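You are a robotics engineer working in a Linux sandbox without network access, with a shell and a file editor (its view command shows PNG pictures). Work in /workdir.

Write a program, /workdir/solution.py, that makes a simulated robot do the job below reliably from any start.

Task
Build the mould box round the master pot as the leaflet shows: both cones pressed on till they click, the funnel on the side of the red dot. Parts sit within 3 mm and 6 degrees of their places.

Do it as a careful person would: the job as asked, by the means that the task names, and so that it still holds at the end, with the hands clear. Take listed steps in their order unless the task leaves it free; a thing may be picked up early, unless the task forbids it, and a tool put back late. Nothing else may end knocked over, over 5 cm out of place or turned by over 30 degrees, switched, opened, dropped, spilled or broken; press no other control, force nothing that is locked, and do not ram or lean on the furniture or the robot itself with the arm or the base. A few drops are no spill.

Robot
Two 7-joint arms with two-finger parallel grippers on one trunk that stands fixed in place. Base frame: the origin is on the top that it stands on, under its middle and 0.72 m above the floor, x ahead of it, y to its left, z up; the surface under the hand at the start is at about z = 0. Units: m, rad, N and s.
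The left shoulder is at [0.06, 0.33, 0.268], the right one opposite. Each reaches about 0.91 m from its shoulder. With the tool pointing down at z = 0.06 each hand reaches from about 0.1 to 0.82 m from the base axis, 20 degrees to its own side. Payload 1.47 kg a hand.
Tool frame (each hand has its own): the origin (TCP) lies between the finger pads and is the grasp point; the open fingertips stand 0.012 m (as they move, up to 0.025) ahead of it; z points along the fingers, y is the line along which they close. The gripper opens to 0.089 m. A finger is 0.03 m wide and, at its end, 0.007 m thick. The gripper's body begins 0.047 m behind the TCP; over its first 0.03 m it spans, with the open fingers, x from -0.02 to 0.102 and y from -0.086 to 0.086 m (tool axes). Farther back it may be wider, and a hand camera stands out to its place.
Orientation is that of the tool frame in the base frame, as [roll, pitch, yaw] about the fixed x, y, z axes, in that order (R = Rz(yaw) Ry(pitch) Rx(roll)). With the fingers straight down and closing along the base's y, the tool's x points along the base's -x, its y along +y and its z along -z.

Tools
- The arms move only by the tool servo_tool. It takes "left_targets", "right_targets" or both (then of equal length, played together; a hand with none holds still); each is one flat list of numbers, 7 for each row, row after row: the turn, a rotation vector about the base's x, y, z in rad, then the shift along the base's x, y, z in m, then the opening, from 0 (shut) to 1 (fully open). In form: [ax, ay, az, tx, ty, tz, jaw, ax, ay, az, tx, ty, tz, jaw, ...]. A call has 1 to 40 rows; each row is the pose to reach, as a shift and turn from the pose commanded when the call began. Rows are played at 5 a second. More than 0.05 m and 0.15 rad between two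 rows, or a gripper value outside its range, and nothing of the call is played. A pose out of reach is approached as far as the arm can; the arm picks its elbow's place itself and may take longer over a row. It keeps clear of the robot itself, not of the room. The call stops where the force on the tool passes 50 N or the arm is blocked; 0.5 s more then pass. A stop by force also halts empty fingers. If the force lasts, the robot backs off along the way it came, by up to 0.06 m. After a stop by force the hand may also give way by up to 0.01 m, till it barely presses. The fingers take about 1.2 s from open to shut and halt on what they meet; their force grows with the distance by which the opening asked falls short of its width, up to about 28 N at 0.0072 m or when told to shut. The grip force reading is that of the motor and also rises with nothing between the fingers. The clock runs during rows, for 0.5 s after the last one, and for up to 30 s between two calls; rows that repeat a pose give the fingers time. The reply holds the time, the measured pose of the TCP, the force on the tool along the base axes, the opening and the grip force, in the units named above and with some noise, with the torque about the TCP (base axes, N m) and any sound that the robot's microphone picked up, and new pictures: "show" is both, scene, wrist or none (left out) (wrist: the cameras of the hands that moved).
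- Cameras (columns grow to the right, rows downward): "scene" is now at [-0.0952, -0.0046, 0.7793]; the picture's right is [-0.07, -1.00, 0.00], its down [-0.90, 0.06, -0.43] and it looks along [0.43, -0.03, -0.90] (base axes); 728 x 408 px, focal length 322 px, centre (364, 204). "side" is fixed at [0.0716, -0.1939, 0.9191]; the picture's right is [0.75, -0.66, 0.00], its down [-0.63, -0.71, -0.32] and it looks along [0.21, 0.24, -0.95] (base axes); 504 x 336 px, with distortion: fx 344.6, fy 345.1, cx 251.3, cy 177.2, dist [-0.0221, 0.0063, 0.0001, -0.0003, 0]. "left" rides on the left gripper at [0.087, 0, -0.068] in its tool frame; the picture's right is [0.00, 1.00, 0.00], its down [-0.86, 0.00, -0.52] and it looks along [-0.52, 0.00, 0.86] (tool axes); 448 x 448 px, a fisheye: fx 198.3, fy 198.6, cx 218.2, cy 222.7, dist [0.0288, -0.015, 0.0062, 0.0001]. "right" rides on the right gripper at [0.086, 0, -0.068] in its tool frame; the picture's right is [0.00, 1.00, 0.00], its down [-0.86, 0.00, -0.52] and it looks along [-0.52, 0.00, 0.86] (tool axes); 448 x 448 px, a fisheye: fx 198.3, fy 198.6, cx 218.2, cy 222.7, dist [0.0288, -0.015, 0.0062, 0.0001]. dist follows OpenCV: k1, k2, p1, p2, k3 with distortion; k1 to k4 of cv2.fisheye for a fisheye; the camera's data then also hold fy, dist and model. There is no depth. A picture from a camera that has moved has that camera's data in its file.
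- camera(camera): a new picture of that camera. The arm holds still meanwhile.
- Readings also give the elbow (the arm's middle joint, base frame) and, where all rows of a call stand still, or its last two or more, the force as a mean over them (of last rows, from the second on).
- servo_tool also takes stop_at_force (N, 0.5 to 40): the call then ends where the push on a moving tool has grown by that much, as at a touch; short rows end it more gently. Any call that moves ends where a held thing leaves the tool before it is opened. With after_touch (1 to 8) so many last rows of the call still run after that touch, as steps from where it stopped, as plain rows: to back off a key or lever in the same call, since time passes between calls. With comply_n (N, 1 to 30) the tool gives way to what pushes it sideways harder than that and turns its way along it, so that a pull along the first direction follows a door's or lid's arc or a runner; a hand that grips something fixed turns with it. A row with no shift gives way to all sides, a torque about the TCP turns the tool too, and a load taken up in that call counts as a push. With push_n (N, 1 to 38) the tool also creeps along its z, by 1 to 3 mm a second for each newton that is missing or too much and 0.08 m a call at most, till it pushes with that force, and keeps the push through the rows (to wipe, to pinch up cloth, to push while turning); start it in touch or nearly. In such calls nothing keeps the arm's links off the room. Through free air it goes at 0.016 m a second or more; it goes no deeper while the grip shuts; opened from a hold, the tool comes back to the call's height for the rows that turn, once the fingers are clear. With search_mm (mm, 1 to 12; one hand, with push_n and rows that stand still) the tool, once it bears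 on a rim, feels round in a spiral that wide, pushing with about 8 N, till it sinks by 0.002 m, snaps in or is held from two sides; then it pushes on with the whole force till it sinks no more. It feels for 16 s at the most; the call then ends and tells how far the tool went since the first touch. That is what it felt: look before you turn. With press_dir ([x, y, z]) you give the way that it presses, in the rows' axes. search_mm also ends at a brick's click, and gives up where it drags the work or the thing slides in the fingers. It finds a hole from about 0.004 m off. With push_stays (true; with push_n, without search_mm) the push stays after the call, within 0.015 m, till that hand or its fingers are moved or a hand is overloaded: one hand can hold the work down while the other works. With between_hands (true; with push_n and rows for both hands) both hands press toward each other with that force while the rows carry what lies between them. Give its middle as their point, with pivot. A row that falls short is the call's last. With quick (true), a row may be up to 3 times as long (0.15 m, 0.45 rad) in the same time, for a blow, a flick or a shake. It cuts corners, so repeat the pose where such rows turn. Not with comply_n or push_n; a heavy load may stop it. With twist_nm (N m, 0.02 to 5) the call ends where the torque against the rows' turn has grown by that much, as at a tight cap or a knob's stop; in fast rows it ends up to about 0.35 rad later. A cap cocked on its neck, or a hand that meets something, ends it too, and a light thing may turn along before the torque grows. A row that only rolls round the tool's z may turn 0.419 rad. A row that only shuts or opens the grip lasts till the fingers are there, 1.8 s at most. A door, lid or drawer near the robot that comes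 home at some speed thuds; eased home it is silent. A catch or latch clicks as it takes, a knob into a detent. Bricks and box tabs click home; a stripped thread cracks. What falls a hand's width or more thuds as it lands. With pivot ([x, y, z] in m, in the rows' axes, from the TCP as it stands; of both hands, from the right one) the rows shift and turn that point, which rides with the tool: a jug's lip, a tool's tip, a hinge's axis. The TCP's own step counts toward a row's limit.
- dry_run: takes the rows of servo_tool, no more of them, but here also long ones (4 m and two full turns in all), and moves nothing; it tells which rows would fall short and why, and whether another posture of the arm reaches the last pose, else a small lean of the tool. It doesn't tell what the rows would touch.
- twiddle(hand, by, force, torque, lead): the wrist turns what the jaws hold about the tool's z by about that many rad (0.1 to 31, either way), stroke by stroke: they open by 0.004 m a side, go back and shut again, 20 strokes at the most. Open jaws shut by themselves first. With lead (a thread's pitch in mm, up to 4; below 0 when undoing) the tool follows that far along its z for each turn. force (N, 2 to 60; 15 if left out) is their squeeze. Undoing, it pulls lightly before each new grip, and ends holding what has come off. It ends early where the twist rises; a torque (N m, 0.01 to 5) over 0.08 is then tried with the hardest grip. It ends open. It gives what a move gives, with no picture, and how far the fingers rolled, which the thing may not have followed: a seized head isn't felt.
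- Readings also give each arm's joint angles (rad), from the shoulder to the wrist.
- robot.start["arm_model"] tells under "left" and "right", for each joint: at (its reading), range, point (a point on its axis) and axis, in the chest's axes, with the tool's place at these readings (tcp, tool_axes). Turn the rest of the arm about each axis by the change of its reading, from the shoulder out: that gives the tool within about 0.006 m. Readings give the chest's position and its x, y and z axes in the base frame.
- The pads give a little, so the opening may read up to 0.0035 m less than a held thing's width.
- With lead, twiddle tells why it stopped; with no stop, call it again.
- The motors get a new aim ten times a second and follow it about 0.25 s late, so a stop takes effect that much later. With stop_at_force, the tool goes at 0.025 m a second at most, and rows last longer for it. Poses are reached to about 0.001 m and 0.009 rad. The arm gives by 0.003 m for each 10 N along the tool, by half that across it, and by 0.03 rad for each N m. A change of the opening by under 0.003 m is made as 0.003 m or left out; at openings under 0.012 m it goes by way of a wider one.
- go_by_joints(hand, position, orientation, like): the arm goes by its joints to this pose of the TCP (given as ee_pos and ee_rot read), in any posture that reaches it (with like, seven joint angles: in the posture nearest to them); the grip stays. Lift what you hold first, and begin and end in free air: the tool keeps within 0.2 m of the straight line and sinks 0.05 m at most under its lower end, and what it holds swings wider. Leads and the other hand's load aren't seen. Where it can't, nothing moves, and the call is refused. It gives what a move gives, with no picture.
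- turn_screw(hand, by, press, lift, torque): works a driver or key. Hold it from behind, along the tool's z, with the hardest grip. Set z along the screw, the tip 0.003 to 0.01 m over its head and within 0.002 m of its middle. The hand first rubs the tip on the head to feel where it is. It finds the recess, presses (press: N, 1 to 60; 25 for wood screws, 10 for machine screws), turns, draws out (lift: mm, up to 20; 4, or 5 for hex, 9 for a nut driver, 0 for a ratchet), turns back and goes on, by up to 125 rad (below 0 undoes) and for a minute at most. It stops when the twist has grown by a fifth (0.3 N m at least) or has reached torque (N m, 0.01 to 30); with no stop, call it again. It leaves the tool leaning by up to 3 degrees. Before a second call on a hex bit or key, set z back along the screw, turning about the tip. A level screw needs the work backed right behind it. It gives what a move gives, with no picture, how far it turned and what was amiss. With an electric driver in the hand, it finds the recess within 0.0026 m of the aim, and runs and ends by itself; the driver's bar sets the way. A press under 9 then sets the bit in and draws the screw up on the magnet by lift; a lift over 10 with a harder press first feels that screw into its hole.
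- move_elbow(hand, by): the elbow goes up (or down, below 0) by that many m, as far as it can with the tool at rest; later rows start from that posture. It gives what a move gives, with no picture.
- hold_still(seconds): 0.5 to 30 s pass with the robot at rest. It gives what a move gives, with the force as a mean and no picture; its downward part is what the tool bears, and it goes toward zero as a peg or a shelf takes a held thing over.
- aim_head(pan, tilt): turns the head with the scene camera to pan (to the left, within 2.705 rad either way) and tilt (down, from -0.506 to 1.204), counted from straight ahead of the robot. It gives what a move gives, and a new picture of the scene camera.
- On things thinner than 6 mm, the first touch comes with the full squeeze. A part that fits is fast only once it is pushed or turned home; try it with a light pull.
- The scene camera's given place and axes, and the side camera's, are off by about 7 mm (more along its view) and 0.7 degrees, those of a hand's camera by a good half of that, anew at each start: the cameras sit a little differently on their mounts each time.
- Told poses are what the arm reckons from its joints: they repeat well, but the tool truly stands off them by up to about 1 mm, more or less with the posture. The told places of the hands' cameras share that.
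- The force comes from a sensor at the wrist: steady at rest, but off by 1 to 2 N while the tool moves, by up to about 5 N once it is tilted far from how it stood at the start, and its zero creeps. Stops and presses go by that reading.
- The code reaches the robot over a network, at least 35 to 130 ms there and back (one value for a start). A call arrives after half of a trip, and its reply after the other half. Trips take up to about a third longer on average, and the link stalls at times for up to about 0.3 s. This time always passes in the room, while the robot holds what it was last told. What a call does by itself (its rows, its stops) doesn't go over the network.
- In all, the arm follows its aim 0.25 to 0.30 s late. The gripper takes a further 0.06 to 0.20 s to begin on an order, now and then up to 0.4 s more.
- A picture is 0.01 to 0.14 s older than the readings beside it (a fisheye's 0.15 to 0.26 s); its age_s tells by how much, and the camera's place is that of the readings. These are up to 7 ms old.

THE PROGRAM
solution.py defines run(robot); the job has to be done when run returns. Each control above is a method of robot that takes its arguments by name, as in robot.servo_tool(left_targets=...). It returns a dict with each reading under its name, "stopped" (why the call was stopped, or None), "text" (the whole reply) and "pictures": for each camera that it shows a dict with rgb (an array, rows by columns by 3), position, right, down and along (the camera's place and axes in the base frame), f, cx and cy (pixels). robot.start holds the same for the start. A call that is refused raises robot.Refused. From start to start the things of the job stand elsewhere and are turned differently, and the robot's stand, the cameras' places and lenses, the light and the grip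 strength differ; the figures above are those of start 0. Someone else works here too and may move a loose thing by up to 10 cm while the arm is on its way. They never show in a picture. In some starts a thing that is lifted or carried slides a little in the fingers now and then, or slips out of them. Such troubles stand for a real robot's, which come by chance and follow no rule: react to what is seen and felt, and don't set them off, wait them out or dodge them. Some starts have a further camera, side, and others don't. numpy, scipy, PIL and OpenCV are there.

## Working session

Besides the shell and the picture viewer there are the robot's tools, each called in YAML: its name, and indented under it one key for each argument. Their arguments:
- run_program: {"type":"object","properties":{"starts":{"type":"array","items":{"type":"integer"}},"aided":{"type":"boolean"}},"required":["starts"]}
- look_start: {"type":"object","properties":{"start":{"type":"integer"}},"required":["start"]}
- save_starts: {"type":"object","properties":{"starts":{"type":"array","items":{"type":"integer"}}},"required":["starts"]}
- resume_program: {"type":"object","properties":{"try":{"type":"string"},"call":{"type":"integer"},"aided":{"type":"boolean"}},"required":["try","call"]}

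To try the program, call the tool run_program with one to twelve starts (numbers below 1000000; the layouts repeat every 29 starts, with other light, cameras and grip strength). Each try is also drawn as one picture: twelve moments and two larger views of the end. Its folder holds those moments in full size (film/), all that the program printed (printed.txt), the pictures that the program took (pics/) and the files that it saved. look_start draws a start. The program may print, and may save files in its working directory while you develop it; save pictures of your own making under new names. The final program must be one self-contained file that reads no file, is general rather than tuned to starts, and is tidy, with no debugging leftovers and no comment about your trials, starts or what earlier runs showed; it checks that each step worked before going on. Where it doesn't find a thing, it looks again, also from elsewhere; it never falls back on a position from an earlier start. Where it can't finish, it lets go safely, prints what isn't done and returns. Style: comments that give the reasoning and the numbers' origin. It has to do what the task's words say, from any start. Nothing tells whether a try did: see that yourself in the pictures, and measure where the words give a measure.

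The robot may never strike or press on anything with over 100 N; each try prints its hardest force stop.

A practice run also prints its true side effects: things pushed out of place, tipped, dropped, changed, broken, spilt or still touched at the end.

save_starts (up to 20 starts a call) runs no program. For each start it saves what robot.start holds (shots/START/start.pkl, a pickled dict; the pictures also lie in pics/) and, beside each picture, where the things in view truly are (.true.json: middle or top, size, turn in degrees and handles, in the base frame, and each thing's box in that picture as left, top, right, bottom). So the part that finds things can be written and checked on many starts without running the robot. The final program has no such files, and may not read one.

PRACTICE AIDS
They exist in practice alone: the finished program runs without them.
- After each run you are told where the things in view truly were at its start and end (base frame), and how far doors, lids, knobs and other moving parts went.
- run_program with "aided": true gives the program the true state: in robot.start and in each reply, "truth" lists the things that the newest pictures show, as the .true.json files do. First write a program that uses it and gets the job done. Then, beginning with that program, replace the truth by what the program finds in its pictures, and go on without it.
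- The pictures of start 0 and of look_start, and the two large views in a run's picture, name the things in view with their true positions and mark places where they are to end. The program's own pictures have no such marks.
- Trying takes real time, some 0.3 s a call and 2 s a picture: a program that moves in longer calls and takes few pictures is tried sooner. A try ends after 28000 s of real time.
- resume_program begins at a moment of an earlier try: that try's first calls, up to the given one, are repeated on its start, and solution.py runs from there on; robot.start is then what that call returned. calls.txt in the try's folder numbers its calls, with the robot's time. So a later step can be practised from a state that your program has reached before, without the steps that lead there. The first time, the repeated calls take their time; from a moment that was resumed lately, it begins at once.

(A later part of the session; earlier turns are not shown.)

```bash
cd /workdir && ls && cat build.sh && cat src/a_geometry.py
```

```text
build.sh
pics
runs
shots
solution.py
src
start0
tools
view
#!/bin/bash
# dev build keeps lines tagged #DBG; "final" strips them
cd /workdir
if [ "$1" = final ]; then cat src/[a-d]_*.py | grep -v '#DBG' > solution.py
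else cat src/[a-d]_*.py src/z_debug.py $1 > solution.py; fi
python -c "import ast;ast.parse(open('/workdir/solution.py').read())"
"""Build the mould box round the master pot, in the leaflet's order.

    cones -> pot -> long walls -> short walls -> bridge -> weight pin -> funnel

The scene camera gives a rough map.  Everything precise comes from the hand cameras:
the known outlines of the parts are fitted to the edges in their pictures.  Just before
a part is put in, the held part and its seat are measured in one and the same picture,
so errors of the arm and of the camera's mount cancel.  The last millimetres are felt.

Poses are 4 x 4 matrices.  Lengths are in metres, except outlines, which are given in
millimetres.  The parts' measures were taken from calibrated pictures of the kit.
"""
import itertools

import cv2
import numpy as np
from scipy.ndimage import gaussian_filter1d
from scipy.spatial.transform import Rotation

MM = 1e-3
DEG = np.pi / 180
UP = np.array([0.0, 0.0, 1.0])


# --------------------------------------------------------------------------- poses

def frame(shift=(0, 0, 0), turn=(0, 0, 0)):
    """A pose from a shift and a rotation vector."""
    pose = np.eye(4)
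    pose[:3, :3] = cv2.Rodrigues(np.array(turn, float))[0]
    pose[:3, 3] = shift
    return pose


def spot(x=0.0, y=0.0, z=0.0, yaw=0.0):
    return frame((x, y, z), (0, 0, yaw))


def inverse(pose):
    return np.linalg.inv(pose)


def carry(pose, points):
    return points @ pose[:3, :3].T + pose[:3, 3]


def shifted(pose, shift):
    return frame(shift) @ pose


def raised(pose, height):
    return shifted(pose, UP * height)


def turned(pose, turn, about):
    """The pose turned by a rotation vector (base axes) about a point."""
    return frame(about, turn) @ shifted(pose, -np.asarray(about))


def turn_between(start, end):
    return Rotation.from_matrix(end[:3, :3] @ start[:3, :3].T).as_rotvec()


def norm(vector):
    return np.linalg.norm(vector, axis=-1)


def unit(vector):
    return vector / (norm(vector)[..., None] + 1e-12)


def wrap(angle):
    return (angle + np.pi) % (2 * np.pi) - np.pi


def azimuth(vector):
    return np.arctan2(vector[1], vector[0])


def level(angle):
    return np.array([np.cos(angle), np.sin(angle), 0.0])


def lean_of(pose):
    """The angle between a part's own z axis and the vertical."""
    return np.arccos(np.clip(pose[2, 2], -1, 1))


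def tool_pose(position, heading, tilt=0.0):
    """Fingers down and the camera toward `heading`; a positive tilt lifts the camera's side."""
    return spot(*position, heading) @ frame(turn=(0, -tilt, 0)) @ np.diag([1.0, -1, -1, 1])


def heading_of(tool):
    return azimuth(tool[:3, 1]) + np.pi / 2


def box_span(origin, rays, low, high):
    """Where rays enter and leave an axis-aligned box (they miss it if enter > leave)."""
    rays = np.where(np.abs(rays) < 1e-9, 1e-9, rays)
    first, second = (low - origin) / rays, (high - origin) / rays
    return np.minimum(first, second).max(-1), np.maximum(first, second).min(-1)


# --------------------------------------------------------------------------- shapes

class Shape:
    """An anticlockwise outline in the x-z plane, either extruded along y or spun round z.

    The origin is the middle of the bottom.  `tint` names the colour channel in which
    the shape stands out; `marks` are further edges on its top, as (channel, points,
    tangents, outward directions).
    """

    def __init__(self, half_outline, tint, thickness=None, marks=()):
        half = np.array(half_outline, float) * MM
        self.outline = np.vstack([half, half[::-1] * [-1, 1]])
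        self.tint, self.marks, self.spun = tint, marks, thickness is None
        width = half[:, 0].max()
        self.depth = width if self.spun else thickness * MM / 2
        self.low = np.array([-width, -self.depth, half[:, 1].min()])
        self.high = np.array([width, self.depth, half[:, 1].max()])
        self.middle = (self.low + self.high) / 2
        self.radius = norm(self.high - self.middle)
        self.sides = np.roll(self.outline, -1, 0) - self.outline
        self.normals = unit(self.sides[:, ::-1] * [1, -1])
        self.ridges = self._spun_ridges(len(half)) if self.spun else self._extruded_ridges()
        self.skin = self._skin()

    def _spun_ridges(self, count):
        rows = []
        for i in range(count):
            radius, height = self.outline[i]
            for angle in np.linspace(0, 2 * np.pi, max(12, int(radius * 2400)), endpoint=False):
                out = level(angle)
                faces = [out * n[0] + UP * n[1] for n in (self.normals[i - 1], self.normals[i])]
                if self._convex(i):
                    rows.append([out * radius + UP * height, np.cross(UP, out), *faces])
        return np.array(rows)

    def _extruded_ridges(self):
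        rows, across = [], np.array([0.0, 1.0, 0.0])

        def lift(flat):
            return np.array([flat[0], 0.0, flat[1]])

        for i, corner in enumerate(self.outline):
            side, face = lift(self.sides[i]), lift(self.normals[i])
            for share in spread(norm(side), 5 * MM):
                for sign in (-1, 1):
                    point = lift(corner) + side * share + across * sign * self.depth
                    rows.append([point, unit(side), face, across * sign])
            if self._convex(i):
                # A wall's ends are only 6 mm wide but tell where it is lengthwise: sample densely.
                for share in spread(2 * self.depth, max(self.depth / 6, 1.2 * MM)):
                    point = lift(corner) + across * (2 * share - 1) * (self.depth - 0.8 * MM)
                    rows.append([point, across, lift(self.normals[i - 1]), face])
        return np.array(rows)

    def _convex(self, i):
        return self.sides[i - 1] @ self.normals[i] > 0

    def _skin(self):
        """Points on the surface, some 5 mm apart: the shape as an obstacle."""
        counts = np.ceil((self.high - self.low) / (5 * MM)).astype(int) + 1
        axes = [np.linspace(*span) for span in zip(self.low, self.high, counts)]
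        grid = np.stack(np.meshgrid(*axes), -1).reshape(-1, 3)
        gap = self.distance(grid)
        return np.vstack([grid[(gap < 1e-6) & (gap > -4 * MM)], self.ridges[:, 0]])

    def distance(self, points):
        """Signed distance of points (in the shape's frame) from its surface."""
        first = np.hypot(points[..., 0], points[..., 1]) if self.spun else points[..., 0]
        offset = np.stack([first, points[..., 2]], -1)[..., None, :] - self.outline
        share = np.clip((offset * self.sides).sum(-1) / (self.sides ** 2).sum(-1), 0, 1)
        gap = norm(offset - share[..., None] * self.sides).min(-1)
        rise = np.where(self.sides[:, 1] == 0, 1e-12, self.sides[:, 1])
        along = offset[..., 1] / rise
        passed = (offset[..., 1] > 0) != (offset[..., 1] > self.sides[:, 1])
        inside = (passed & (offset[..., 0] < along * self.sides[:, 0])).sum(-1) % 2 == 1
        gap = np.where(inside, -gap, gap)
        return gap if self.spun else np.maximum(gap, np.abs(points[..., 1]) - self.depth)

    def edges(self, eye, creases=False):
        """The edges seen from `eye`, as a list like `marks`: silhouette, marks, creases."""
        point, tangent, first, second = self.ridges.transpose(1, 0, 2)
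        facing = [((eye - point) * face).sum(1) > 0 for face in (first, second)]
        ridges = np.stack([point, tangent, unit(first + second)], 1)
        rim = list(ridges[facing[0] != facing[1]])
        if self.spun:
            rim += self._flanks(eye)
        found = [(self.tint, *np.array(rim).transpose(1, 0, 2))]
        found += [mark for mark in self.marks if eye[2] > mark[1][0, 2]]
        if creases:
            chosen = facing[0] & facing[1] & (np.abs(tangent[:, 1]) > 0.9)
            found.append(("crease", *ridges[chosen].transpose(1, 0, 2)))
        return found

    def _flanks(self, eye):
        """The lines along which the sight grazes each cone-shaped section."""
        rows = []
        for i in range(len(self.outline) // 2 - 1):
            (radius, height), side, face = self.outline[i], self.sides[i], self.normals[i]
            if face[0] < 0.05:
                continue
            cosine = (radius - face[1] * (eye[2] - height) / face[0]) / (norm(eye[:2]) + 1e-9)
            for sign in (-1, 1) if abs(cosine) < 1 else ():
                out = level(azimuth(eye) + sign * np.arccos(cosine))
                slope = out * side[0] + UP * side[1]
                for share in spread(norm(side), 2 * MM):
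                    rows.append([out * radius + UP * height + slope * share, unit(slope),
                                 out * face[0] + UP * face[1]])
        return rows

    def blocks(self, eye, points, beyond=False):
        """Which sight lines from the eye to the points (or on beyond them) meet the shape."""
        rays = points - eye
        enter, leave = box_span(eye, rays, self.low, self.high)
        enter = np.maximum(enter, 1.0 if beyond else 0.0)
        leave = leave if beyond else np.minimum(leave, 1.0)
        hit = enter < leave
        if hit.any():
            steps = np.linspace(enter[hit], leave[hit], 14, axis=1)[:, 1:-1, None]
            hit[hit] = (self.distance(eye + steps * rays[hit, None]) < 0).any(1)
        return hit


def spread(length, spacing):
    """Evenly spread shares of a length, clear of its ends."""
    count = max(1, int(round(length / spacing)))
    return (np.arange(count) + 0.5) / count


def disc_mark(tint, x, z, radius):
    out = np.array([level(a) for a in np.linspace(0, 2 * np.pi, 24, endpoint=False)])
    return tint, (np.array([x, 0, z]) + radius * out) * MM, np.cross(UP, out), out


def groove_marks():
    """The upper edges of the four grooves (6.5 mm wide) between their crossings."""
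    rows = []
    for along, across, offset, reach in (((1, 0, 0), (0, 1, 0), 44, 46), ((0, 1, 0), (1, 0, 0), 53, 37)):
        along, across = np.array(along, float), np.array(across, float)
        for side, edge in itertools.product((-1, 1), repeat=2):
            for step in [*np.linspace(-reach, reach, 14), -reach - 17, reach + 17]:
                point = along * step + across * (side * offset + edge * 3.25) + UP * 16
                rows.append([point * MM, along, across * edge])
    return ("dark", *np.array(rows).transpose(1, 0, 2))


# The plate's x axis points at the red dot, the bridge's at the funnel's hole.
PLATE = Shape([(95, 0), (95, 16)], "dark", 150, [groove_marks(), disc_mark("red", 77.5, 16, 11)])
BOSS = Shape([(22.5, 16), (21, 26)], None)
PEG = Shape([(2.5, 0), (2.5, 7.5)], None)
RACK = Shape([(85, 0), (85, 16)], None, 194)
CONE = Shape([(8, 0), (6.4, 17.8), (4.5, 19.2), (1.5, 20)], "blue")
POT = Shape([(25.5, 0), (26, 14), (25.3, 30), (22.5, 39), (16, 44.5), (11.5, 45.5), (11.5, 48)], "green")
LONG_WALL = Shape([(70, 0), (70, 84), (58, 84), (56.5, 80), (56.5, 42), (49.5, 42), (49.5, 80), (48, 84)],
                  "yellow", 6)
SHORT_WALL = Shape([(40.5, 0), (40.5, 42), (47.5, 42), (47.5, 0), (61, 0), (61, 84), (18, 84), (18, 76)],
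                   "teal", 6)
BRIDGE = Shape([(57, 8), (57, 0), (64, 0), (64, 24)], "sage", 34,
               [disc_mark("dark", 0, 24, 4.4), disc_mark("dark", 36, 24, 7.3)])
PIN = Shape([(2, 0), (3.3, 1.5), (3.3, 40), (10, 40), (10, 59), (9, 60)], "brass")
FUNNEL = Shape([(5.3, 0), (6.3, 1.5), (6.3, 12), (9, 12), (20, 30), (20, 42)], "red")

PLATE_TOP = 16 * MM
BOSS_TOP = 26 * MM
PEGS = (spot(36 * MM, 27 * MM, PLATE_TOP), spot(-36 * MM, -27 * MM, PLATE_TOP))

# The walls stand 55 mm apart in the rack, 4 mm above the table, the long ones first.
RACK_SLOTS = [(shape, spot(0, y * MM, 4 * MM)) for shape, y in
              ((LONG_WALL, -82.5), (LONG_WALL, -27.5), (SHORT_WALL, 27.5), (SHORT_WALL, 82.5))]


# --------------------------------------------------------------------------- the gripper

FULL_OPENING = 0.0887
FINGER_WIDTH = 0.030
CAMERA_IN_TOOL = np.array([0.087, 0.0, -0.068])


def tip_ahead(opening):
    """How far the fingertips stand ahead of the TCP; the linkage swings them on an arc."""
    return np.interp(opening, [0, 0.013, 0.027, 0.04, 0.053, 0.071, 0.089],
                     [0.0243, 0.0247, 0.0246, 0.0236, 0.0219, 0.018, 0.012])


def gripper_boxes(opening):
    """The gripper as boxes (low corner, high corner) in the tool frame; the pads come first."""
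    tip, pad = tip_ahead(opening) / MM, opening / 2 / MM
    boxes = []
    for (x, y, z) in (((-15, 15), (pad, pad + 7), (tip - 15, tip)),            # pad
                      ((-15, 15), (pad, pad + 13), (tip - 45, tip - 13)),      # finger
                      ((-15, 15), (pad, pad + 26), (-50, tip - 42)),           # its hinge
                      ((-8, 8), (pad, min(pad + 48, 86)), (-85, tip - 58))):   # knuckle
        boxes += [(x, y, z), (x, (-y[1], -y[0]), z)]
    boxes += [((-23, 33), (-53, 53), (-85, -47)),       # body
              ((-38, 38), (-53, 53), (-160, -85)),
              ((-58, -35), (-20, 20), (-125, -85)),     # block on its back
              ((30, 108), (-18, 18), (-130, -47)),      # camera and bracket
              ((-48, 48), (-48, 48), (-290, -160))]     # wrist
    return np.array(boxes, float).transpose(0, 2, 1) * MM


def clearance(tool, opening, obstacles):
    """The least distance between the gripper and obstacle points (negative: they overlap)."""
    boxes = gripper_boxes(opening)
    points = carry(inverse(tool), obstacles)
    near = ((points > boxes[:, 0].min(0) - 0.02) & (points < boxes[:, 1].max(0) + 0.02)).all(1)
    if not near.any():
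        return 0.02
    outside = np.maximum(boxes[:, 0] - points[near, None], points[near, None] - boxes[:, 1])
    return min(0.02, (norm(np.maximum(outside, 0)) + np.minimum(outside.max(-1), 0)).min())


def lowest_point(tool, opening, boxes=slice(None)):
    """The height of the gripper's lowest corner."""
    corners = gripper_boxes(opening)[boxes] * tool[2, :3]
    return tool[2, 3] + corners.min(1).sum(1).min()
```

```bash
cd /workdir && cat src/b_vision.py && cat tools/exlib.py && cat tools/truth.py && cat tools/mont.py && cat tools/cam.py
```

```text
# --------------------------------------------------------------------------- pictures

# Colour channels, as weights of red, green and blue.  Their weights add up to zero, so
# they ignore grey things and shadows, and they are linear across a blurred edge.
CHANNELS = {"blue": (-0.5, -0.5, 1), "green": (-0.5, 1, -0.5), "red": (1, -0.5, -0.5),
            "yellow": (-0.5, 1, -0.5), "teal": (-1, 0.5, 0.5), "brass": (0.5, 0.5, -1),
            "sage": (-0.8, 1.6, -0.8), "dark": (-1 / 3,) * 3, "crease": (1 / 3,) * 3}
# Colour classes after white balance: hue from, hue to (degrees), saturation from, to.
CLASSES = {"blue": (200, 240, 0.36, 1), "green": (100, 150, 0.33, 1), "red": (345, 372, 0.5, 1),
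           "yellow": (41, 60, 0.52, 1), "teal": (160, 198, 0.3, 1), "brass": (28, 54, 0.55, 1),
           "sage": (58, 125, 0.075, 0.3), "wood": (20, 44, 0.3, 0.72)}


class View:
    """A picture and its camera; `mount` is the correction of the told camera pose."""

    def __init__(self, picture, mount=np.eye(4), tool=None, opening=None):
        self.told = np.eye(4)
        axes = np.stack([picture[key] for key in ("right", "down", "along")], 1)
        self.told[:3, :3] = Rotation.from_matrix(axes).as_matrix()
        self.told[:3, 3] = picture["position"]
        self.pose = self.told @ mount
        self.tool, self.opening = tool, opening
        self.focal = np.array([picture["f"], picture.get("fy", picture["f"])])
        self.centre = np.array([picture["cx"], picture["cy"]])
        self.bend = picture["dist"] if picture.get("model") == "fisheye" else None
        rgb = picture["rgb"].astype(np.float32)
        self.size = np.array(rgb.shape[1::-1])
        self.rgb = rgb * (190 / self._white(rgb)).astype(np.float32)
        self._channels, self._hsv = {}, None

    def _white(self, rgb):
        """The table is the brightest large surface, and grey: it gives the white balance."""
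        pixels = rgb[:int(len(rgb) * 0.75):2, ::2].reshape(-1, 3)
        pixels = pixels[np.ptp(pixels, axis=1) < 0.3 * pixels.max(1)]
        bright = pixels.mean(1)
        return np.median(pixels[bright >= 0.65 * np.percentile(bright, 93)], axis=0)

    @property
    def eye(self):
        return self.pose[:3, 3]

    def _stretch(self, angle):
        return 1 + sum(k * angle ** (2 * i + 2) for i, k in enumerate(self.bend))

    def pixels(self, points, pose=None):
        pose = self.pose if pose is None else pose
        local = (points - pose[:3, 3]) @ pose[:3, :3]
        if self.bend is None:
            scale = 1 / np.maximum(local[..., 2], 1e-6)
        else:
            radius = norm(local[..., :2]) + 1e-12
            angle = np.arctan2(radius, local[..., 2])
            scale = angle * self._stretch(angle) / radius
        return self.centre + self.focal * local[..., :2] * scale[..., None]

    def rays(self, pixels):
        flat = (pixels - self.centre) / self.focal
        radius = norm(flat)[..., None] + 1e-12
        if self.bend is None:
            angle = np.arctan(radius)
        else:
            angle = radius
            for _ in range(5):
                angle = radius / self._stretch(angle)
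        return np.concatenate([flat / radius * np.sin(angle), np.cos(angle)], -1) @ self.pose[:3, :3].T

    def on_level(self, pixels, height):
        """Where the pixels' rays meet a level plane."""
        rays = self.rays(pixels)
        return self.eye + rays * ((height - self.eye[2]) / np.minimum(rays[..., 2:], -1e-3))

    def shows(self, points):
        """Which points lie in the picture, and not behind the camera's own gripper."""
        pixels = self.pixels(points)
        inside = ((pixels > 2) & (pixels < self.size - 3)).all(-1)
        if self.bend is not None:
            inside &= norm(pixels - self.size / 2) < self.size[0] / 2 - 7
        if self.tool is not None:
            back = inverse(self.tool)
            eye = carry(back, self.eye)
            boxes = gripper_boxes(self.opening)[:9]
            enter, leave = box_span(eye, (carry(back, points) - eye)[..., None, :],
                                    boxes[:, 0] - 0.7 * MM, boxes[:, 1] + 0.7 * MM)
            inside &= ~((enter < leave) & (enter < 1) & (leave > 0)).any(-1)
        return inside

    def channel(self, tint):
        if tint not in self._channels:
            self._channels[tint] = self.rgb @ np.float32(CHANNELS[tint])
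        return self._channels[tint]

    def mask(self, tint):
        """The pixels of a colour class."""
        if self._hsv is None:
            smooth = cv2.GaussianBlur(self.rgb, (0, 0), 0.7 if self.bend is None else 1.0)
            self._hsv = cv2.cvtColor(smooth, cv2.COLOR_RGB2HSV).transpose(2, 0, 1)
        hue, saturation, value = self._hsv
        first, last, least, most = CLASSES[tint]
        darkest = 80 if tint == "sage" else 30      # below that, grain makes up colours
        return (((hue - first) % 360 <= last - first) & (saturation >= least)
                & (saturation <= most) & (value > darkest))

    def sample(self, image, points):
        """An image's values at a 2-D array of points in space."""
        return sample(image, self.pixels(points))

    def blobs(self, tint, height, smallest, largest):
        """Patches of a colour whose area, seen square on, lies between two bounds (m^2).

        Each is returned as its pixels' points on the level of `height`.
        """
        mask = self.mask(tint).astype(np.uint8)
        mask = cv2.morphologyEx(mask, cv2.MORPH_CLOSE, np.ones((3, 3), np.uint8))
        count, labels, stats, centres = cv2.connectedComponentsWithStats(mask)
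        found = []
        for label in range(1, count):
            centre = self.on_level(centres[label], height)
            pixel = norm(np.cross(*(self.rays(centres[label] + np.eye(2)) - self.rays(centres[label]))))
            area = stats[label, cv2.CC_STAT_AREA] * pixel * norm(centre - self.eye) ** 2
            if smallest < area < largest and stats[label, cv2.CC_STAT_AREA] > 5:
                found.append(self.on_level(np.argwhere(labels == label)[:, ::-1], height))
        return found


def sample(image, pixels, smoothness=cv2.INTER_LINEAR):
    pixels = np.clip(pixels, -10, 2000).astype(np.float32)
    return cv2.remap(image.astype(np.float32, copy=False), pixels[..., 0], pixels[..., 1], smoothness,
                     borderMode=cv2.BORDER_REPLICATE)


# --------------------------------------------------------------------------- fitting outlines

def find_edges(view, tint, points, tangents, outward, reach):
    """Seek each model edge up to `reach` pixels across itself.

    Returns the pixels found, the directions of search and which edges were found.
    """
    pixels = view.pixels(points)
    along = unit(view.pixels(points + 1e-4 * tangents) - pixels)
    across = along[:, ::-1] * [1, -1]
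    across *= np.where(((view.pixels(points + 1e-4 * outward) - pixels) * across).sum(1) < 0, -1, 1)[:, None]
    steps = np.arange(-reach - 2, reach + 2.01, 0.5)
    line = pixels[:, None] + steps[:, None] * across[:, None]
    profile = np.mean([sample(view.channel(tint), line + k * along[:, None], cv2.INTER_CUBIC)
                       for k in (-1, 0, 1)], axis=0)
    # The channel falls on leaving the shape; at a crease either face may be the lighter.
    fall = -2 * gaussian_filter1d(profile, 1.5, axis=1, order=1)
    fall = np.abs(fall) if tint == "crease" else fall
    before, here, after = fall[:, 2:-4], fall[:, 3:-3], fall[:, 4:-2]
    merit = np.where((here >= before) & (here > after), here, 0) * np.exp(-0.7 * (steps[3:-3] / reach) ** 2)
    best = np.arange(len(points)), merit.argmax(1)
    before, here, after = before[best], here[best], after[best]
    offset = steps[3:-3][best[1]] + 0.25 * np.clip((before - after) / (before - 2 * here + after - 1e-9), -1, 1)
    return pixels + offset[:, None] * across, across, (merit[best] > 0) & (here > 1.8)


def seen_edges(view, shape, pose, others, reach, creases=False):
    """Match a shape's unhidden edges: (model points, pixels, directions, found)."""
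    eye = carry(inverse(pose), view.eye)
    matches = []
    for kind, (tint, points, tangents, outward) in enumerate(shape.edges(eye, creases)):
        # Test a point just off the edge: it must be in sight, and for a silhouette
        # nothing of the same colour may lie behind it.
        aside = unit(np.cross(tangents, eye - points))
        aside *= np.sign((aside * outward).sum(1))[:, None]
        probe = points + (aside * norm(points - eye)[:, None] / 200 if kind == 0 else unit(eye - points) * MM)
        probe = carry(pose, probe)
        keep = view.shows(probe)
        for other, place in [(shape, pose), *others]:
            if not keep.any():
                break
            back = inverse(place)
            local = carry(back, view.eye), carry(back, probe[keep])
            hidden = other.blocks(*local)
            if kind == 0 and other.tint == tint:
                hidden |= other.blocks(*local, beyond=True)
            keep[keep] = ~hidden
        if shape is PIN:        # the steel shaft has no colour: its edges show by brightness alone
            groups = [(tint, keep & (points[:, 2] > 39 * MM)), ("crease", keep & (points[:, 2] <= 39 * MM))]
        else:
            groups = [(tint, keep)]
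        for channel, chosen in groups:
            if chosen.any():
                turn = pose[:3, :3].T
                matches.append((points[chosen], *find_edges(view, channel, carry(pose, points[chosen]),
                                                            tangents[chosen] @ turn, outward[chosen] @ turn, reach)))
    return [np.concatenate(column) for column in zip(*matches)] if matches else None


class Fit:
    """Fit parameters so that shapes' edges lie on the pictures' edges.

    layout(x) lists (shape, pose) and lens(x), if given, is the camera mount's correction.
    `doubt` holds the parameters' standard deviations about zero, their prior value.
    The result has x, the first shape's pose, and `share` of `count` edge points that
    lie within a pixel of an edge.
    """

    def __init__(self, views, layout, doubt, reaches, others=(), lens=None, creases=False, start=None):
        self.layout, self.lens, self.doubt = layout, lens, np.array(doubt, float)
        self.x = np.zeros(len(doubt)) if start is None else np.array(start, float)
        for reach in reaches:
            self.matches = self._match(views, others, reach, creases)
            if not self.matches:
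                break
            for _ in range(3):
                self._improve(max(0.35, reach / 4))
        self.pose = layout(self.x)[0][1]
        self.share = self.count = self.merit = 0
        if self.matches:
            found = np.concatenate([match[-1] for match in self.matches])
            miss = np.where(found, self._misses(self.x), 9)
            self.count, self.share = len(found), np.mean(np.abs(miss) < 1)
            self.merit = np.mean(1 / (1 + (miss / 0.5) ** 2))

    def _match(self, views, others, reach, creases):
        things, matches = self.layout(self.x), []
        for view in views:
            if self.lens:
                view.pose = view.told @ self.lens(self.x)
            for i, thing in enumerate(things):
                match = seen_edges(view, *thing, [*others, *things[:i], *things[i + 1:]], reach, creases)
                if match:
                    matches.append((view, i, *match))
        return matches

    def _misses(self, x):
        things = self.layout(x)
        lens = self.lens(x) if self.lens else None
        return np.concatenate([
            ((view.pixels(carry(things[i][1], points), view.told @ lens if self.lens else None) - pixels)
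             * across).sum(1) for view, i, points, pixels, across, _ in self.matches])

    def _improve(self, scale):
        """One Gauss-Newton step with Cauchy weights; an edge counts as good to 0.5 pixels."""
        miss = self._misses(self.x)
        slopes = np.stack([(self._misses(self.x + step) - miss) * 1e3 for step in np.diag(self.doubt) * 1e-3], 1)
        found = np.concatenate([match[-1] for match in self.matches])
        weight = found / (1 + (miss / scale) ** 2) / 0.5 ** 2
        normal = slopes.T @ (slopes * weight[:, None]) + np.eye(len(self.x))
        self.x = self.x - self.doubt * np.linalg.solve(normal, slopes.T @ (weight * miss) + self.x / self.doubt)


def fit_free(views, shape, guess, shift, turn, reaches, others=(), axes=np.eye(3), **options):
    """Fit one shape that may be off its guess by `shift` along and `turn` about three axes."""
    middle = carry(guess, shape.middle)

    def layout(x):
        return [(shape, shifted(turned(guess, axes @ x[3:], middle), axes @ x[:3]))]

    doubt = np.maximum([*np.broadcast_to(shift, 3), *np.broadcast_to(turn, 3)], 1e-6)
    return Fit(views, layout, doubt, reaches, others, **options)


# --------------------------------------------------------------------------- the rough map

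def grid_on(origin, first, second, spans, pitch):
    """Points on a plane: rows run along `second`, columns along `first`."""
    columns, rows = (np.arange(low, high, pitch) for low, high in spans)
    return np.asarray(origin) + columns[None, :, None] * first + rows[:, None, None] * second


def best_match(image, template):
    _, score, _, corner = cv2.minMaxLoc(cv2.matchTemplate(image, template, cv2.TM_CCOEFF_NORMED))
    return score, corner[::-1]


def find_plate(view):
    """The plate's pose from its pattern on the table: dark, with a light boss and a red dot."""
    pitch = 4 * MM
    table = grid_on(UP * PLATE_TOP, level(0), level(np.pi / 2), ((-0.05, 0.8), (-0.7, 0.7)), pitch)
    image = np.dstack([np.minimum(-view.sample(view.channel("dark"), table), 170),
                       view.sample(view.channel("red"), table)])
    best = 0.55, None
    for yaw in np.arange(0, 360, 5) * DEG:
        x, y, _ = grid_on((0, 0, 0), level(-yaw), level(np.pi / 2 - yaw), ((-0.104, 0.105),) * 2, pitch).T
        dark = (np.abs(x) < PLATE.high[0]) & (np.abs(y) < PLATE.high[1]) & (np.hypot(x, y) > BOSS.depth)
        template = np.dstack([170 - 110 * dark.T, 150 * (np.hypot(x - 77.5 * MM, y) < 11 * MM).T])
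        score, (row, column) = best_match(image, template.astype(np.float32))
        if score > best[0]:
            best = score, spot(*table[row, column, :2] + 0.104, 0, yaw)
    return best[1]


def find_rack(view, plate):
    """The rack's pose: where its walls cover the yellow and the teal best."""
    masks = {shape: cv2.GaussianBlur(view.mask(shape.tint).astype(np.float32), (0, 0), 1.5)
             for shape in (LONG_WALL, SHORT_WALL)}
    face = grid_on((0, 0, 0), level(0), UP, ((-0.058, 0.06), (0.045, 0.085)), 0.0128).reshape(-1, 3)

    def cover(pose):
        return np.mean([view.sample(masks[shape], carry(pose @ slot, face)[None]) for shape, slot in RACK_SLOTS])

    guesses = [spot(*points.mean(0)[:2], 0, yaw) @ spot(y=-0.055)
               for points in view.blobs("teal", 0.06, 20e-4, 300e-4)
               for yaw in np.arange(0, 360, 15) * DEG if norm(points.mean(0) - plate[:3, 3]) < 0.45]
    if not guesses:
        return None
    best = max(guesses, key=cover)
    for step in np.repeat([0.02, 0.01, 0.005, 0.0025], 3):
        best = max((best @ spot(x * step, y * step, 0, yaw * step * 8)
                    for x, y, yaw in itertools.product((0, -1, 1), repeat=3)), key=cover)
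    return best if cover(best) > 0.5 else None


# The leaflet (420 x 295 mm) leans back by 30 degrees.  Its frame lies in the middle of its
# lower edge, with x pointing behind it.  Its drawings: mm to the right, mm up the sheet,
# half width, half height, darkness.
LEAFLET_UP = np.array([0.5, 0.0, 0.866])
LEAFLET_DRAWINGS = [(-102, 50, 42, 32, 0.7), (100, 47, 46, 37, 0.75), (-152, 220, 38, 24, 0.75),
                    *((right, 220, 38, 24, 0.45) for right in (-51, 50, 151)),
                    *((right, 125, 30, 24, 0.35) for right in (-152, -51, 50, 151))]
LEAFLET = Shape([(210, 0), (210, 295)], None, 4)
LEAFLET_SHEET = frame(turn=(0, 30 * DEG, 0)) @ spot(yaw=np.pi / 2)


def find_leaflet(view, plate):
    """The leaflet's pose: where its sheet would have to stand to show its drawings so."""
    pitch = 7 * MM
    right, up, _ = grid_on((0, 0, 0), level(0), level(np.pi / 2), ((-210, 211), (0, 260)), pitch / MM).T
    template = sum(dark * (np.hypot((right - x) / a, (up - y) / b) < 1) for x, y, a, b, dark in LEAFLET_DRAWINGS)
    template = cv2.GaussianBlur(template.T.astype(np.float32), (0, 0), 0.8)
    darkness = cv2.GaussianBlur(view.channel("dark"), (0, 0), 1.2)
    best = 0.45, None
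    for ahead, yaw in itertools.product(np.arange(0.08, 0.36, 0.005), np.arange(-15, 16, 2.5) * DEG):
        pose = spot(plate[0, 3] + ahead, plate[1, 3], 0, yaw)
        sheet = carry(pose, grid_on((0, 0, 0), level(-np.pi / 2), LEAFLET_UP, ((-0.45, 0.45), (0, 0.26)), pitch))
        score, (_, column) = best_match(view.sample(darkness, sheet), template)
        if score > best[0]:
            best = score, spot(*sheet[0, column + template.shape[1] // 2], yaw)
    return best[1]
import numpy as np, cv2, pickle
from scipy.spatial.transform import Rotation as Rot
def eul(r): return Rot.from_euler('xyz',r).as_matrix()
def rv(v): return Rot.from_rotvec(v).as_matrix()
DOWN=np.diag([-1.,1,-1])
def down(yaw=0,pitch=0):
    return rv([0,0,yaw])@rv([0,-pitch,0])@DOWN
class Ex:
    def __init__(s,robot):
        s.r=robot;s.last=robot.start;s.n=0
        s.cmd={h:(np.array(s.last[h+'_ee_pos']),eul(s.last[h+'_ee_rot'])) for h in('left','right')}
        s.jaw={h:min(1,s.last[h+'_opening']/0.0887) for h in('left','right')}
    def pose(s,h): return np.array(s.last[h+'_ee_pos']),eul(s.last[h+'_ee_rot'])
    def move(s,h,p=None,R=None,jaw=None,step=0.04,rstep=0.13,hold=0,verbose=False,**kw):
        p0,R0=s.cmd[h]
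        p=p0 if p is None else np.array(p,float);R=R0 if R is None else R
        if jaw is not None: s.jaw[h]=jaw
        w=Rot.from_matrix(R@R0.T).as_rotvec();d=p-p0
        n=max(1,int(np.ceil(max(np.linalg.norm(d)/step,np.linalg.norm(w)/rstep))))
        n=min(n,40-hold)
        rows=[]
        for k in list(range(1,n+1))+[n]*hold: rows+=[*(w*k/n),*(d*k/n),s.jaw[h]]
        s.last=s.r.servo_tool(**{h+'_targets':[float(x) for x in rows]},**kw)
        s.cmd[h]=(p,R)
        pm,Rm=s.pose(h)
        if s.last['stopped'] or 'push_n' in kw or 'comply_n' in kw or np.linalg.norm(pm-p)>0.005: s.cmd[h]=(pm,Rm)
        print(h,'err',np.round((pm-p)*1000,1),np.round(Rot.from_matrix(Rm@R.T).as_rotvec(),3),'F',s.last[h+'_force'],'op',s.last[h+'_opening'],s.last[h+'_grip_force'],s.last['stopped'],'t',s.last['time_s'])
        if verbose: print(s.last['text'])
        return s.last
    def shot(s,cam,name=None):
        r=s.r.camera(camera=cam);p=r['pictures'][cam]
        s.n+=1
        pickle.dump({k:v for k,v in r.items()},open(f'shot_{s.n:03d}_{name or cam}.pkl','wb'))
        return p
import json,glob
def truth(s):
    T={}
    for f in glob.glob(f'/workdir/shots/{s}/pics/*.true.json'):
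        for t in json.load(open(f))['things']:
            T[(t['name'],tuple(t['centre']))]=t
    return [T[k] for k in sorted(T)]
import cv2,numpy as np,sys
def mont(ims,cols,out,scale=1,labels=None):
    ims=[cv2.resize(i,None,fx=scale,fy=scale,interpolation=cv2.INTER_CUBIC if scale>1 else cv2.INTER_AREA) for i in ims]
    h=max(i.shape[0] for i in ims);w=max(i.shape[1] for i in ims)
    rows=(len(ims)+cols-1)//cols
    M=np.zeros((rows*h,cols*w,3),np.uint8)
    for k,i in enumerate(ims):
        r,c=divmod(k,cols);M[r*h:r*h+i.shape[0],c*w:c*w+i.shape[1]]=i
        if labels: cv2.putText(M,str(labels[k]),(c*w+4,r*h+16),0,0.55,(0,255,255),2)
    cv2.imwrite(out,M)
if __name__=='__main__':
    out,cols,scale=sys.argv[1],int(sys.argv[2]),float(sys.argv[3])
    mont([cv2.imread(f) for f in sys.argv[4:]],cols,out,scale,[f.split('/')[-1][:-4] if 'shots' not in f else f.split('/')[1] for f in sys.argv[4:]])
import numpy as np,cv2,json,pickle
def load(png):
    d=json.load(open(png[:-4]+'.json'));d['rgb']=cv2.imread(png)[...,::-1].copy()
    for k in('position','right','down','along'): d[k]=np.array(d[k])
    return d
def proj(p,X):
    X=np.asarray(X,float)-p['position']
    x,y,z=X@p['right'],X@p['down'],X@p['along']
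    if p.get('model')=='fisheye':
        r=np.hypot(x,y)+1e-12;t=np.arctan2(r,z);k=p['dist'];t2=t*t
        d=t*(1+t2*(k[0]+t2*(k[1]+t2*(k[2]+t2*k[3]))))/r
        return np.stack([p['cx']+p['f']*x*d,p['cy']+p['fy']*y*d],-1)
    return np.stack([p['cx']+p['f']*x/z,p['cy']+p['f']*y/z],-1)
def ray(p,uv):
    uv=np.asarray(uv,float)
    x=(uv[...,0]-p['cx'])/p['f'];y=(uv[...,1]-p['cy'])/p.get('fy',p['f'])
    if p.get('model')=='fisheye':
        d=np.hypot(x,y)+1e-12;t=d.copy();k=p['dist']
        for _ in range(8):
            t2=t*t;t=d/(1+t2*(k[0]+t2*(k[1]+t2*(k[2]+t2*k[3]))))
        x,y,z=x/d*np.sin(t),y/d*np.sin(t),np.cos(t)
    else: z=np.ones_like(x)
    v=x[...,None]*p['right']+y[...,None]*p['down']+z[...,None]*p['along']
    return v/np.linalg.norm(v,axis=-1,keepdims=True)
def ortho(p,c,ex,ey,w,h,res,grid=None):
    a=(np.arange(int(w/res))+.5)*res-w/2;b=(np.arange(int(h/res))+.5)*res-h/2
    X=np.array(c)+a[None,:,None]*np.array(ex)+b[:,None,None]*np.array(ey)
    uv=proj(p,X).astype(np.float32)
    im=cv2.remap(p['rgb'],uv[...,0],uv[...,1],cv2.INTER_CUBIC)[...,::-1].copy()
    if grid:
        for k in range(-30,31):
            for j in range(-30,31):
                cv2.circle(im,(int(round((k*grid+w/2)/res-.5)),int(round((j*grid+h/2)/res-.5))),2 if k==0 or j==0 else 1,(255,0,255),-1)
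    return im
```

View /workdir/start0/pics/000_scene.png

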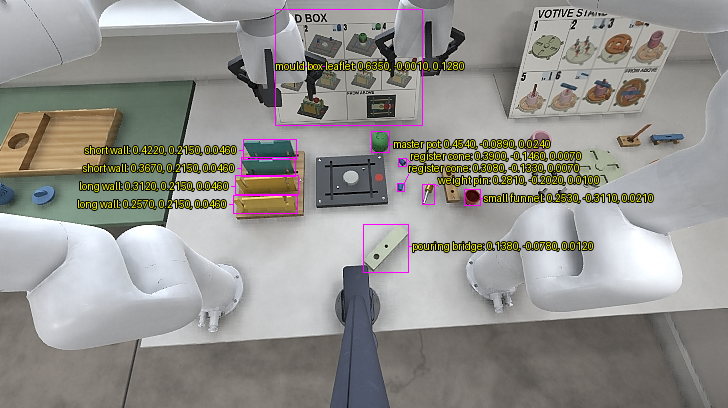

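```bash
cd /workdir && ls runs/*/ view tools && cat runs/007_start0/calls.txt | head -60 && cat shots/0/pics/000_scene.true.json | head -c 3000; cat tools/t_survey.py
```

```text
runs/002_start1/:
pics

runs/004_start0/:
calls.txt
film
film.png
pics
printed.txt
shot_001_right.pkl
shot_002_right.pkl
shot_003_right.pkl
shot_004_right.pkl
shot_005_right.pkl
shot_006_right.pkl
shot_007_right.pkl
shot_008_right.pkl
shot_009_right.pkl
shot_010_right.pkl
shot_011_right.pkl
shot_012_right.pkl
shot_013_right.pkl
shot_014_right.pkl
shot_015_right.pkl
shot_016_scene.pkl
solution.py

runs/005_start0/:
calls.txt
film
film.png
pics
printed.txt
shot_001_right.pkl
shot_002_right.pkl
shot_003_right.pkl
shot_004_right.pkl
shot_005_right.pkl
shot_006_right.pkl
shot_007_right.pkl
shot_008_right.pkl
shot_009_right.pkl
shot_010_right.pkl
shot_011_right.pkl
shot_012_right.pkl
shot_013_right.pkl
shot_014_right.pkl
shot_015_right.pkl
shot_016_right.pkl
shot_017_right.pkl
shot_018_right.pkl
shot_019_right.pkl
shot_020_right.pkl
shot_021_right.pkl
shot_022_right.pkl
solution.py

runs/006_start0/:
calls.txt
film
film.png
pics
printed.txt
shot_001_right.pkl
shot_002_right.pkl
shot_003_right.pkl
shot_004_right.pkl
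shot_005_right.pkl
shot_006_right.pkl
shot_007_right.pkl
shot_008_right.pkl
shot_009_right.pkl
shot_010_jaw.pkl
shot_011_jaw.pkl
shot_012_jaw.pkl
shot_013_jaw.pkl
shot_014_jaw.pkl
shot_015_jaw.pkl
shot_016_jaw.pkl
solution.py

runs/007_start0/:
calls.txt
film
film.png
pics
printed.txt
shot_001_right.pkl
shot_002_right.pkl
shot_003_right.pkl
shot_004_right.pkl
shot_005_right.pkl
shot_006_right.pkl
shot_007_right.pkl
shot_008_right.pkl
shot_009_right.pkl
shot_010_right.pkl
shot_011_left.pkl
shot_012_left.pkl
shot_013_left.pkl
solution.py

tools:
cam.py
edge.py
exlib.py
fitplate.py
mont.py
t_col.py
t_survey.py
truth.py

view:
a.png
b.png
c.png
cal0.npy
1 4.0 s servo_tool
2 5.2 s servo_tool
3 8.1 s servo_tool
4 8.9 s servo_tool
5 9.0 s camera
6 9.8 s servo_tool
7 12.8 s servo_tool
8 14.8 s servo_tool
9 14.9 s camera
10 16.6 s servo_tool
11 18.6 s servo_tool
12 20.4 s servo_tool
13 20.4 s camera
14 21.9 s servo_tool
15 23.7 s servo_tool
16 25.5 s servo_tool
17 25.6 s camera
18 27.0 s servo_tool
19 29.2 s servo_tool
20 31.2 s servo_tool
21 31.3 s camera
22 32.9 s servo_tool
23 35.3 s servo_tool
24 36.9 s servo_tool
25 37.0 s camera
26 38.2 s servo_tool
27 40.5 s servo_tool
28 42.3 s servo_tool
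29 42.3 s camera
30 43.8 s servo_tool
31 47.1 s servo_tool
32 49.5 s servo_tool
33 49.6 s camera
34 50.8 s servo_tool
35 53.0 s servo_tool
36 55.4 s servo_tool
37 55.4 s camera
38 56.9 s servo_tool
39 60.7 s servo_tool
40 62.1 s servo_tool
41 62.2 s camera
42 64.7 s servo_tool
43 66.0 s servo_tool
44 69.0 s servo_tool
45 71.2 s servo_tool
46 71.2 s camera
47 74.9 s servo_tool
48 75.0 s camera
49 78.0 s servo_tool
50 78.1 s camera
{"time_s": 0.0, "things": [{"name": "master pot", "centre": [0.454, -0.089, 0.024], "size": [0.052, 0.052, 0.048], "yaw": 87.0, "tilt": 0, "foot_top_z": [0.0, 0.048], "box": [371, 131, 389, 152]}, {"name": "long wall", "centre": [0.257, 0.215, 0.046], "size": [0.14, 0.006, 0.084], "yaw": -90.0, "tilt": 0, "foot_top_z": [0.004, 0.088], "box": [233, 195, 297, 213]}, {"name": "short wall", "centre": [0.367, 0.215, 0.046], "size": [0.122, 0.006, 0.084], "yaw": -90.0, "tilt": 0, "foot_top_z": [0.004, 0.088], "box": [241, 157, 295, 176]}, {"name": "long wall", "centre": [0.312, 0.215, 0.046], "size": [0.14, 0.006, 0.084], "yaw": -90.0, "tilt": 0, "foot_top_z": [0.004, 0.088], "box": [235, 175, 298, 194]}, {"name": "short wall", "centre": [0.422, 0.215, 0.046], "size": [0.122, 0.006, 0.084], "yaw": -90.0, "tilt": 0, "foot_top_z": [0.004, 0.088], "box": [243, 139, 296, 159]}, {"name": "pouring bridge", "centre": [0.138, -0.078, 0.012], "size": [0.128, 0.034, 0.024], "yaw": 133.0, "tilt": 0, "foot_top_z": [0.0, 0.024], "box": [363, 224, 408, 272]}, {"name": "weight pin", "centre": [0.281, -0.202, 0.01], "size": [0.02, 0.02, 0.06], "yaw": 63.0, "tilt": 91, "foot_top_z": [0.0, 0.021], "box": [422, 184, 434, 204]}, {"name": "small funnel", "centre": [0.253, -0.311, 0.021], "size": [0.04, 0.04, 0.042], "yaw": -108.0, "tilt": 0, "foot_top_z": [0.0, 0.042], "box":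 [464, 189, 480, 205]}, {"name": "register cone", "centre": [0.308, -0.133, 0.007], "size": [0.016, 0.016, 0.02], "yaw": 166.0, "tilt": 95, "foot_top_z": [-0.001, 0.016], "box": [397, 183, 404, 191]}, {"name": "register cone", "centre": [0.39, -0.146, 0.007], "size": [0.016, 0.016, 0.02], "yaw": 33.0, "tilt": 95, "foot_top_z": [-0.001, 0.016], "box": [398, 158, 406, 166]}, {"name": "mould box leaflet", "centre": [0.635, -0.001, 0.128], "size": [0.42, 0.188, 0.257], "yaw": -91.0, "tilt": 0, "foot_top_z": [0.0, 0.257], "box": [275, 9, 422, 125]}]}import sys,time,pickle;sys.path[:0]=['/workdir','/workdir/tools']
from solution import *
from truth import truth
for s in range(40):
    d=pickle.load(open(f'shots/{s}/start.pkl','rb'));T=truth(s)
    v=View(d['pictures']['scene']);t0=time.time()
    lw=[t for t in T if t['name']=='short wall'][0]['centre'];rc=np.array([lw[0]-.0275,lw[1]])
    pl=find_plate(v);t1=time.time()
    if pl is None: print(s,'no plate');continue
    off=pl[:2,3]-(rc-[0,.215])
    rk=find_rack(v,pl);t2=time.time();lf=find_leaflet(v,pl);t3=time.time()
    L=[t for t in T if t['name'].startswith('mould box')][0];ly=np.radians(L['yaw']+90)
    f=lambda p,c,y:None if p is None else (np.round((p[:2,3]-c-off)*1000).tolist(),round(np.degrees(wrap(azimuth(p[:3,0])-y))))
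    print(s,'plate',np.round(off*1000),round(np.degrees(azimuth(pl[:3,0]))),'rack',f(rk,rc,-np.pi/2),'leaf',f(lf,np.array(L['centre'][:2])-.094*level(ly)[:2],ly),np.round([t1-t0,t2-t1,t3-t2],1))
```

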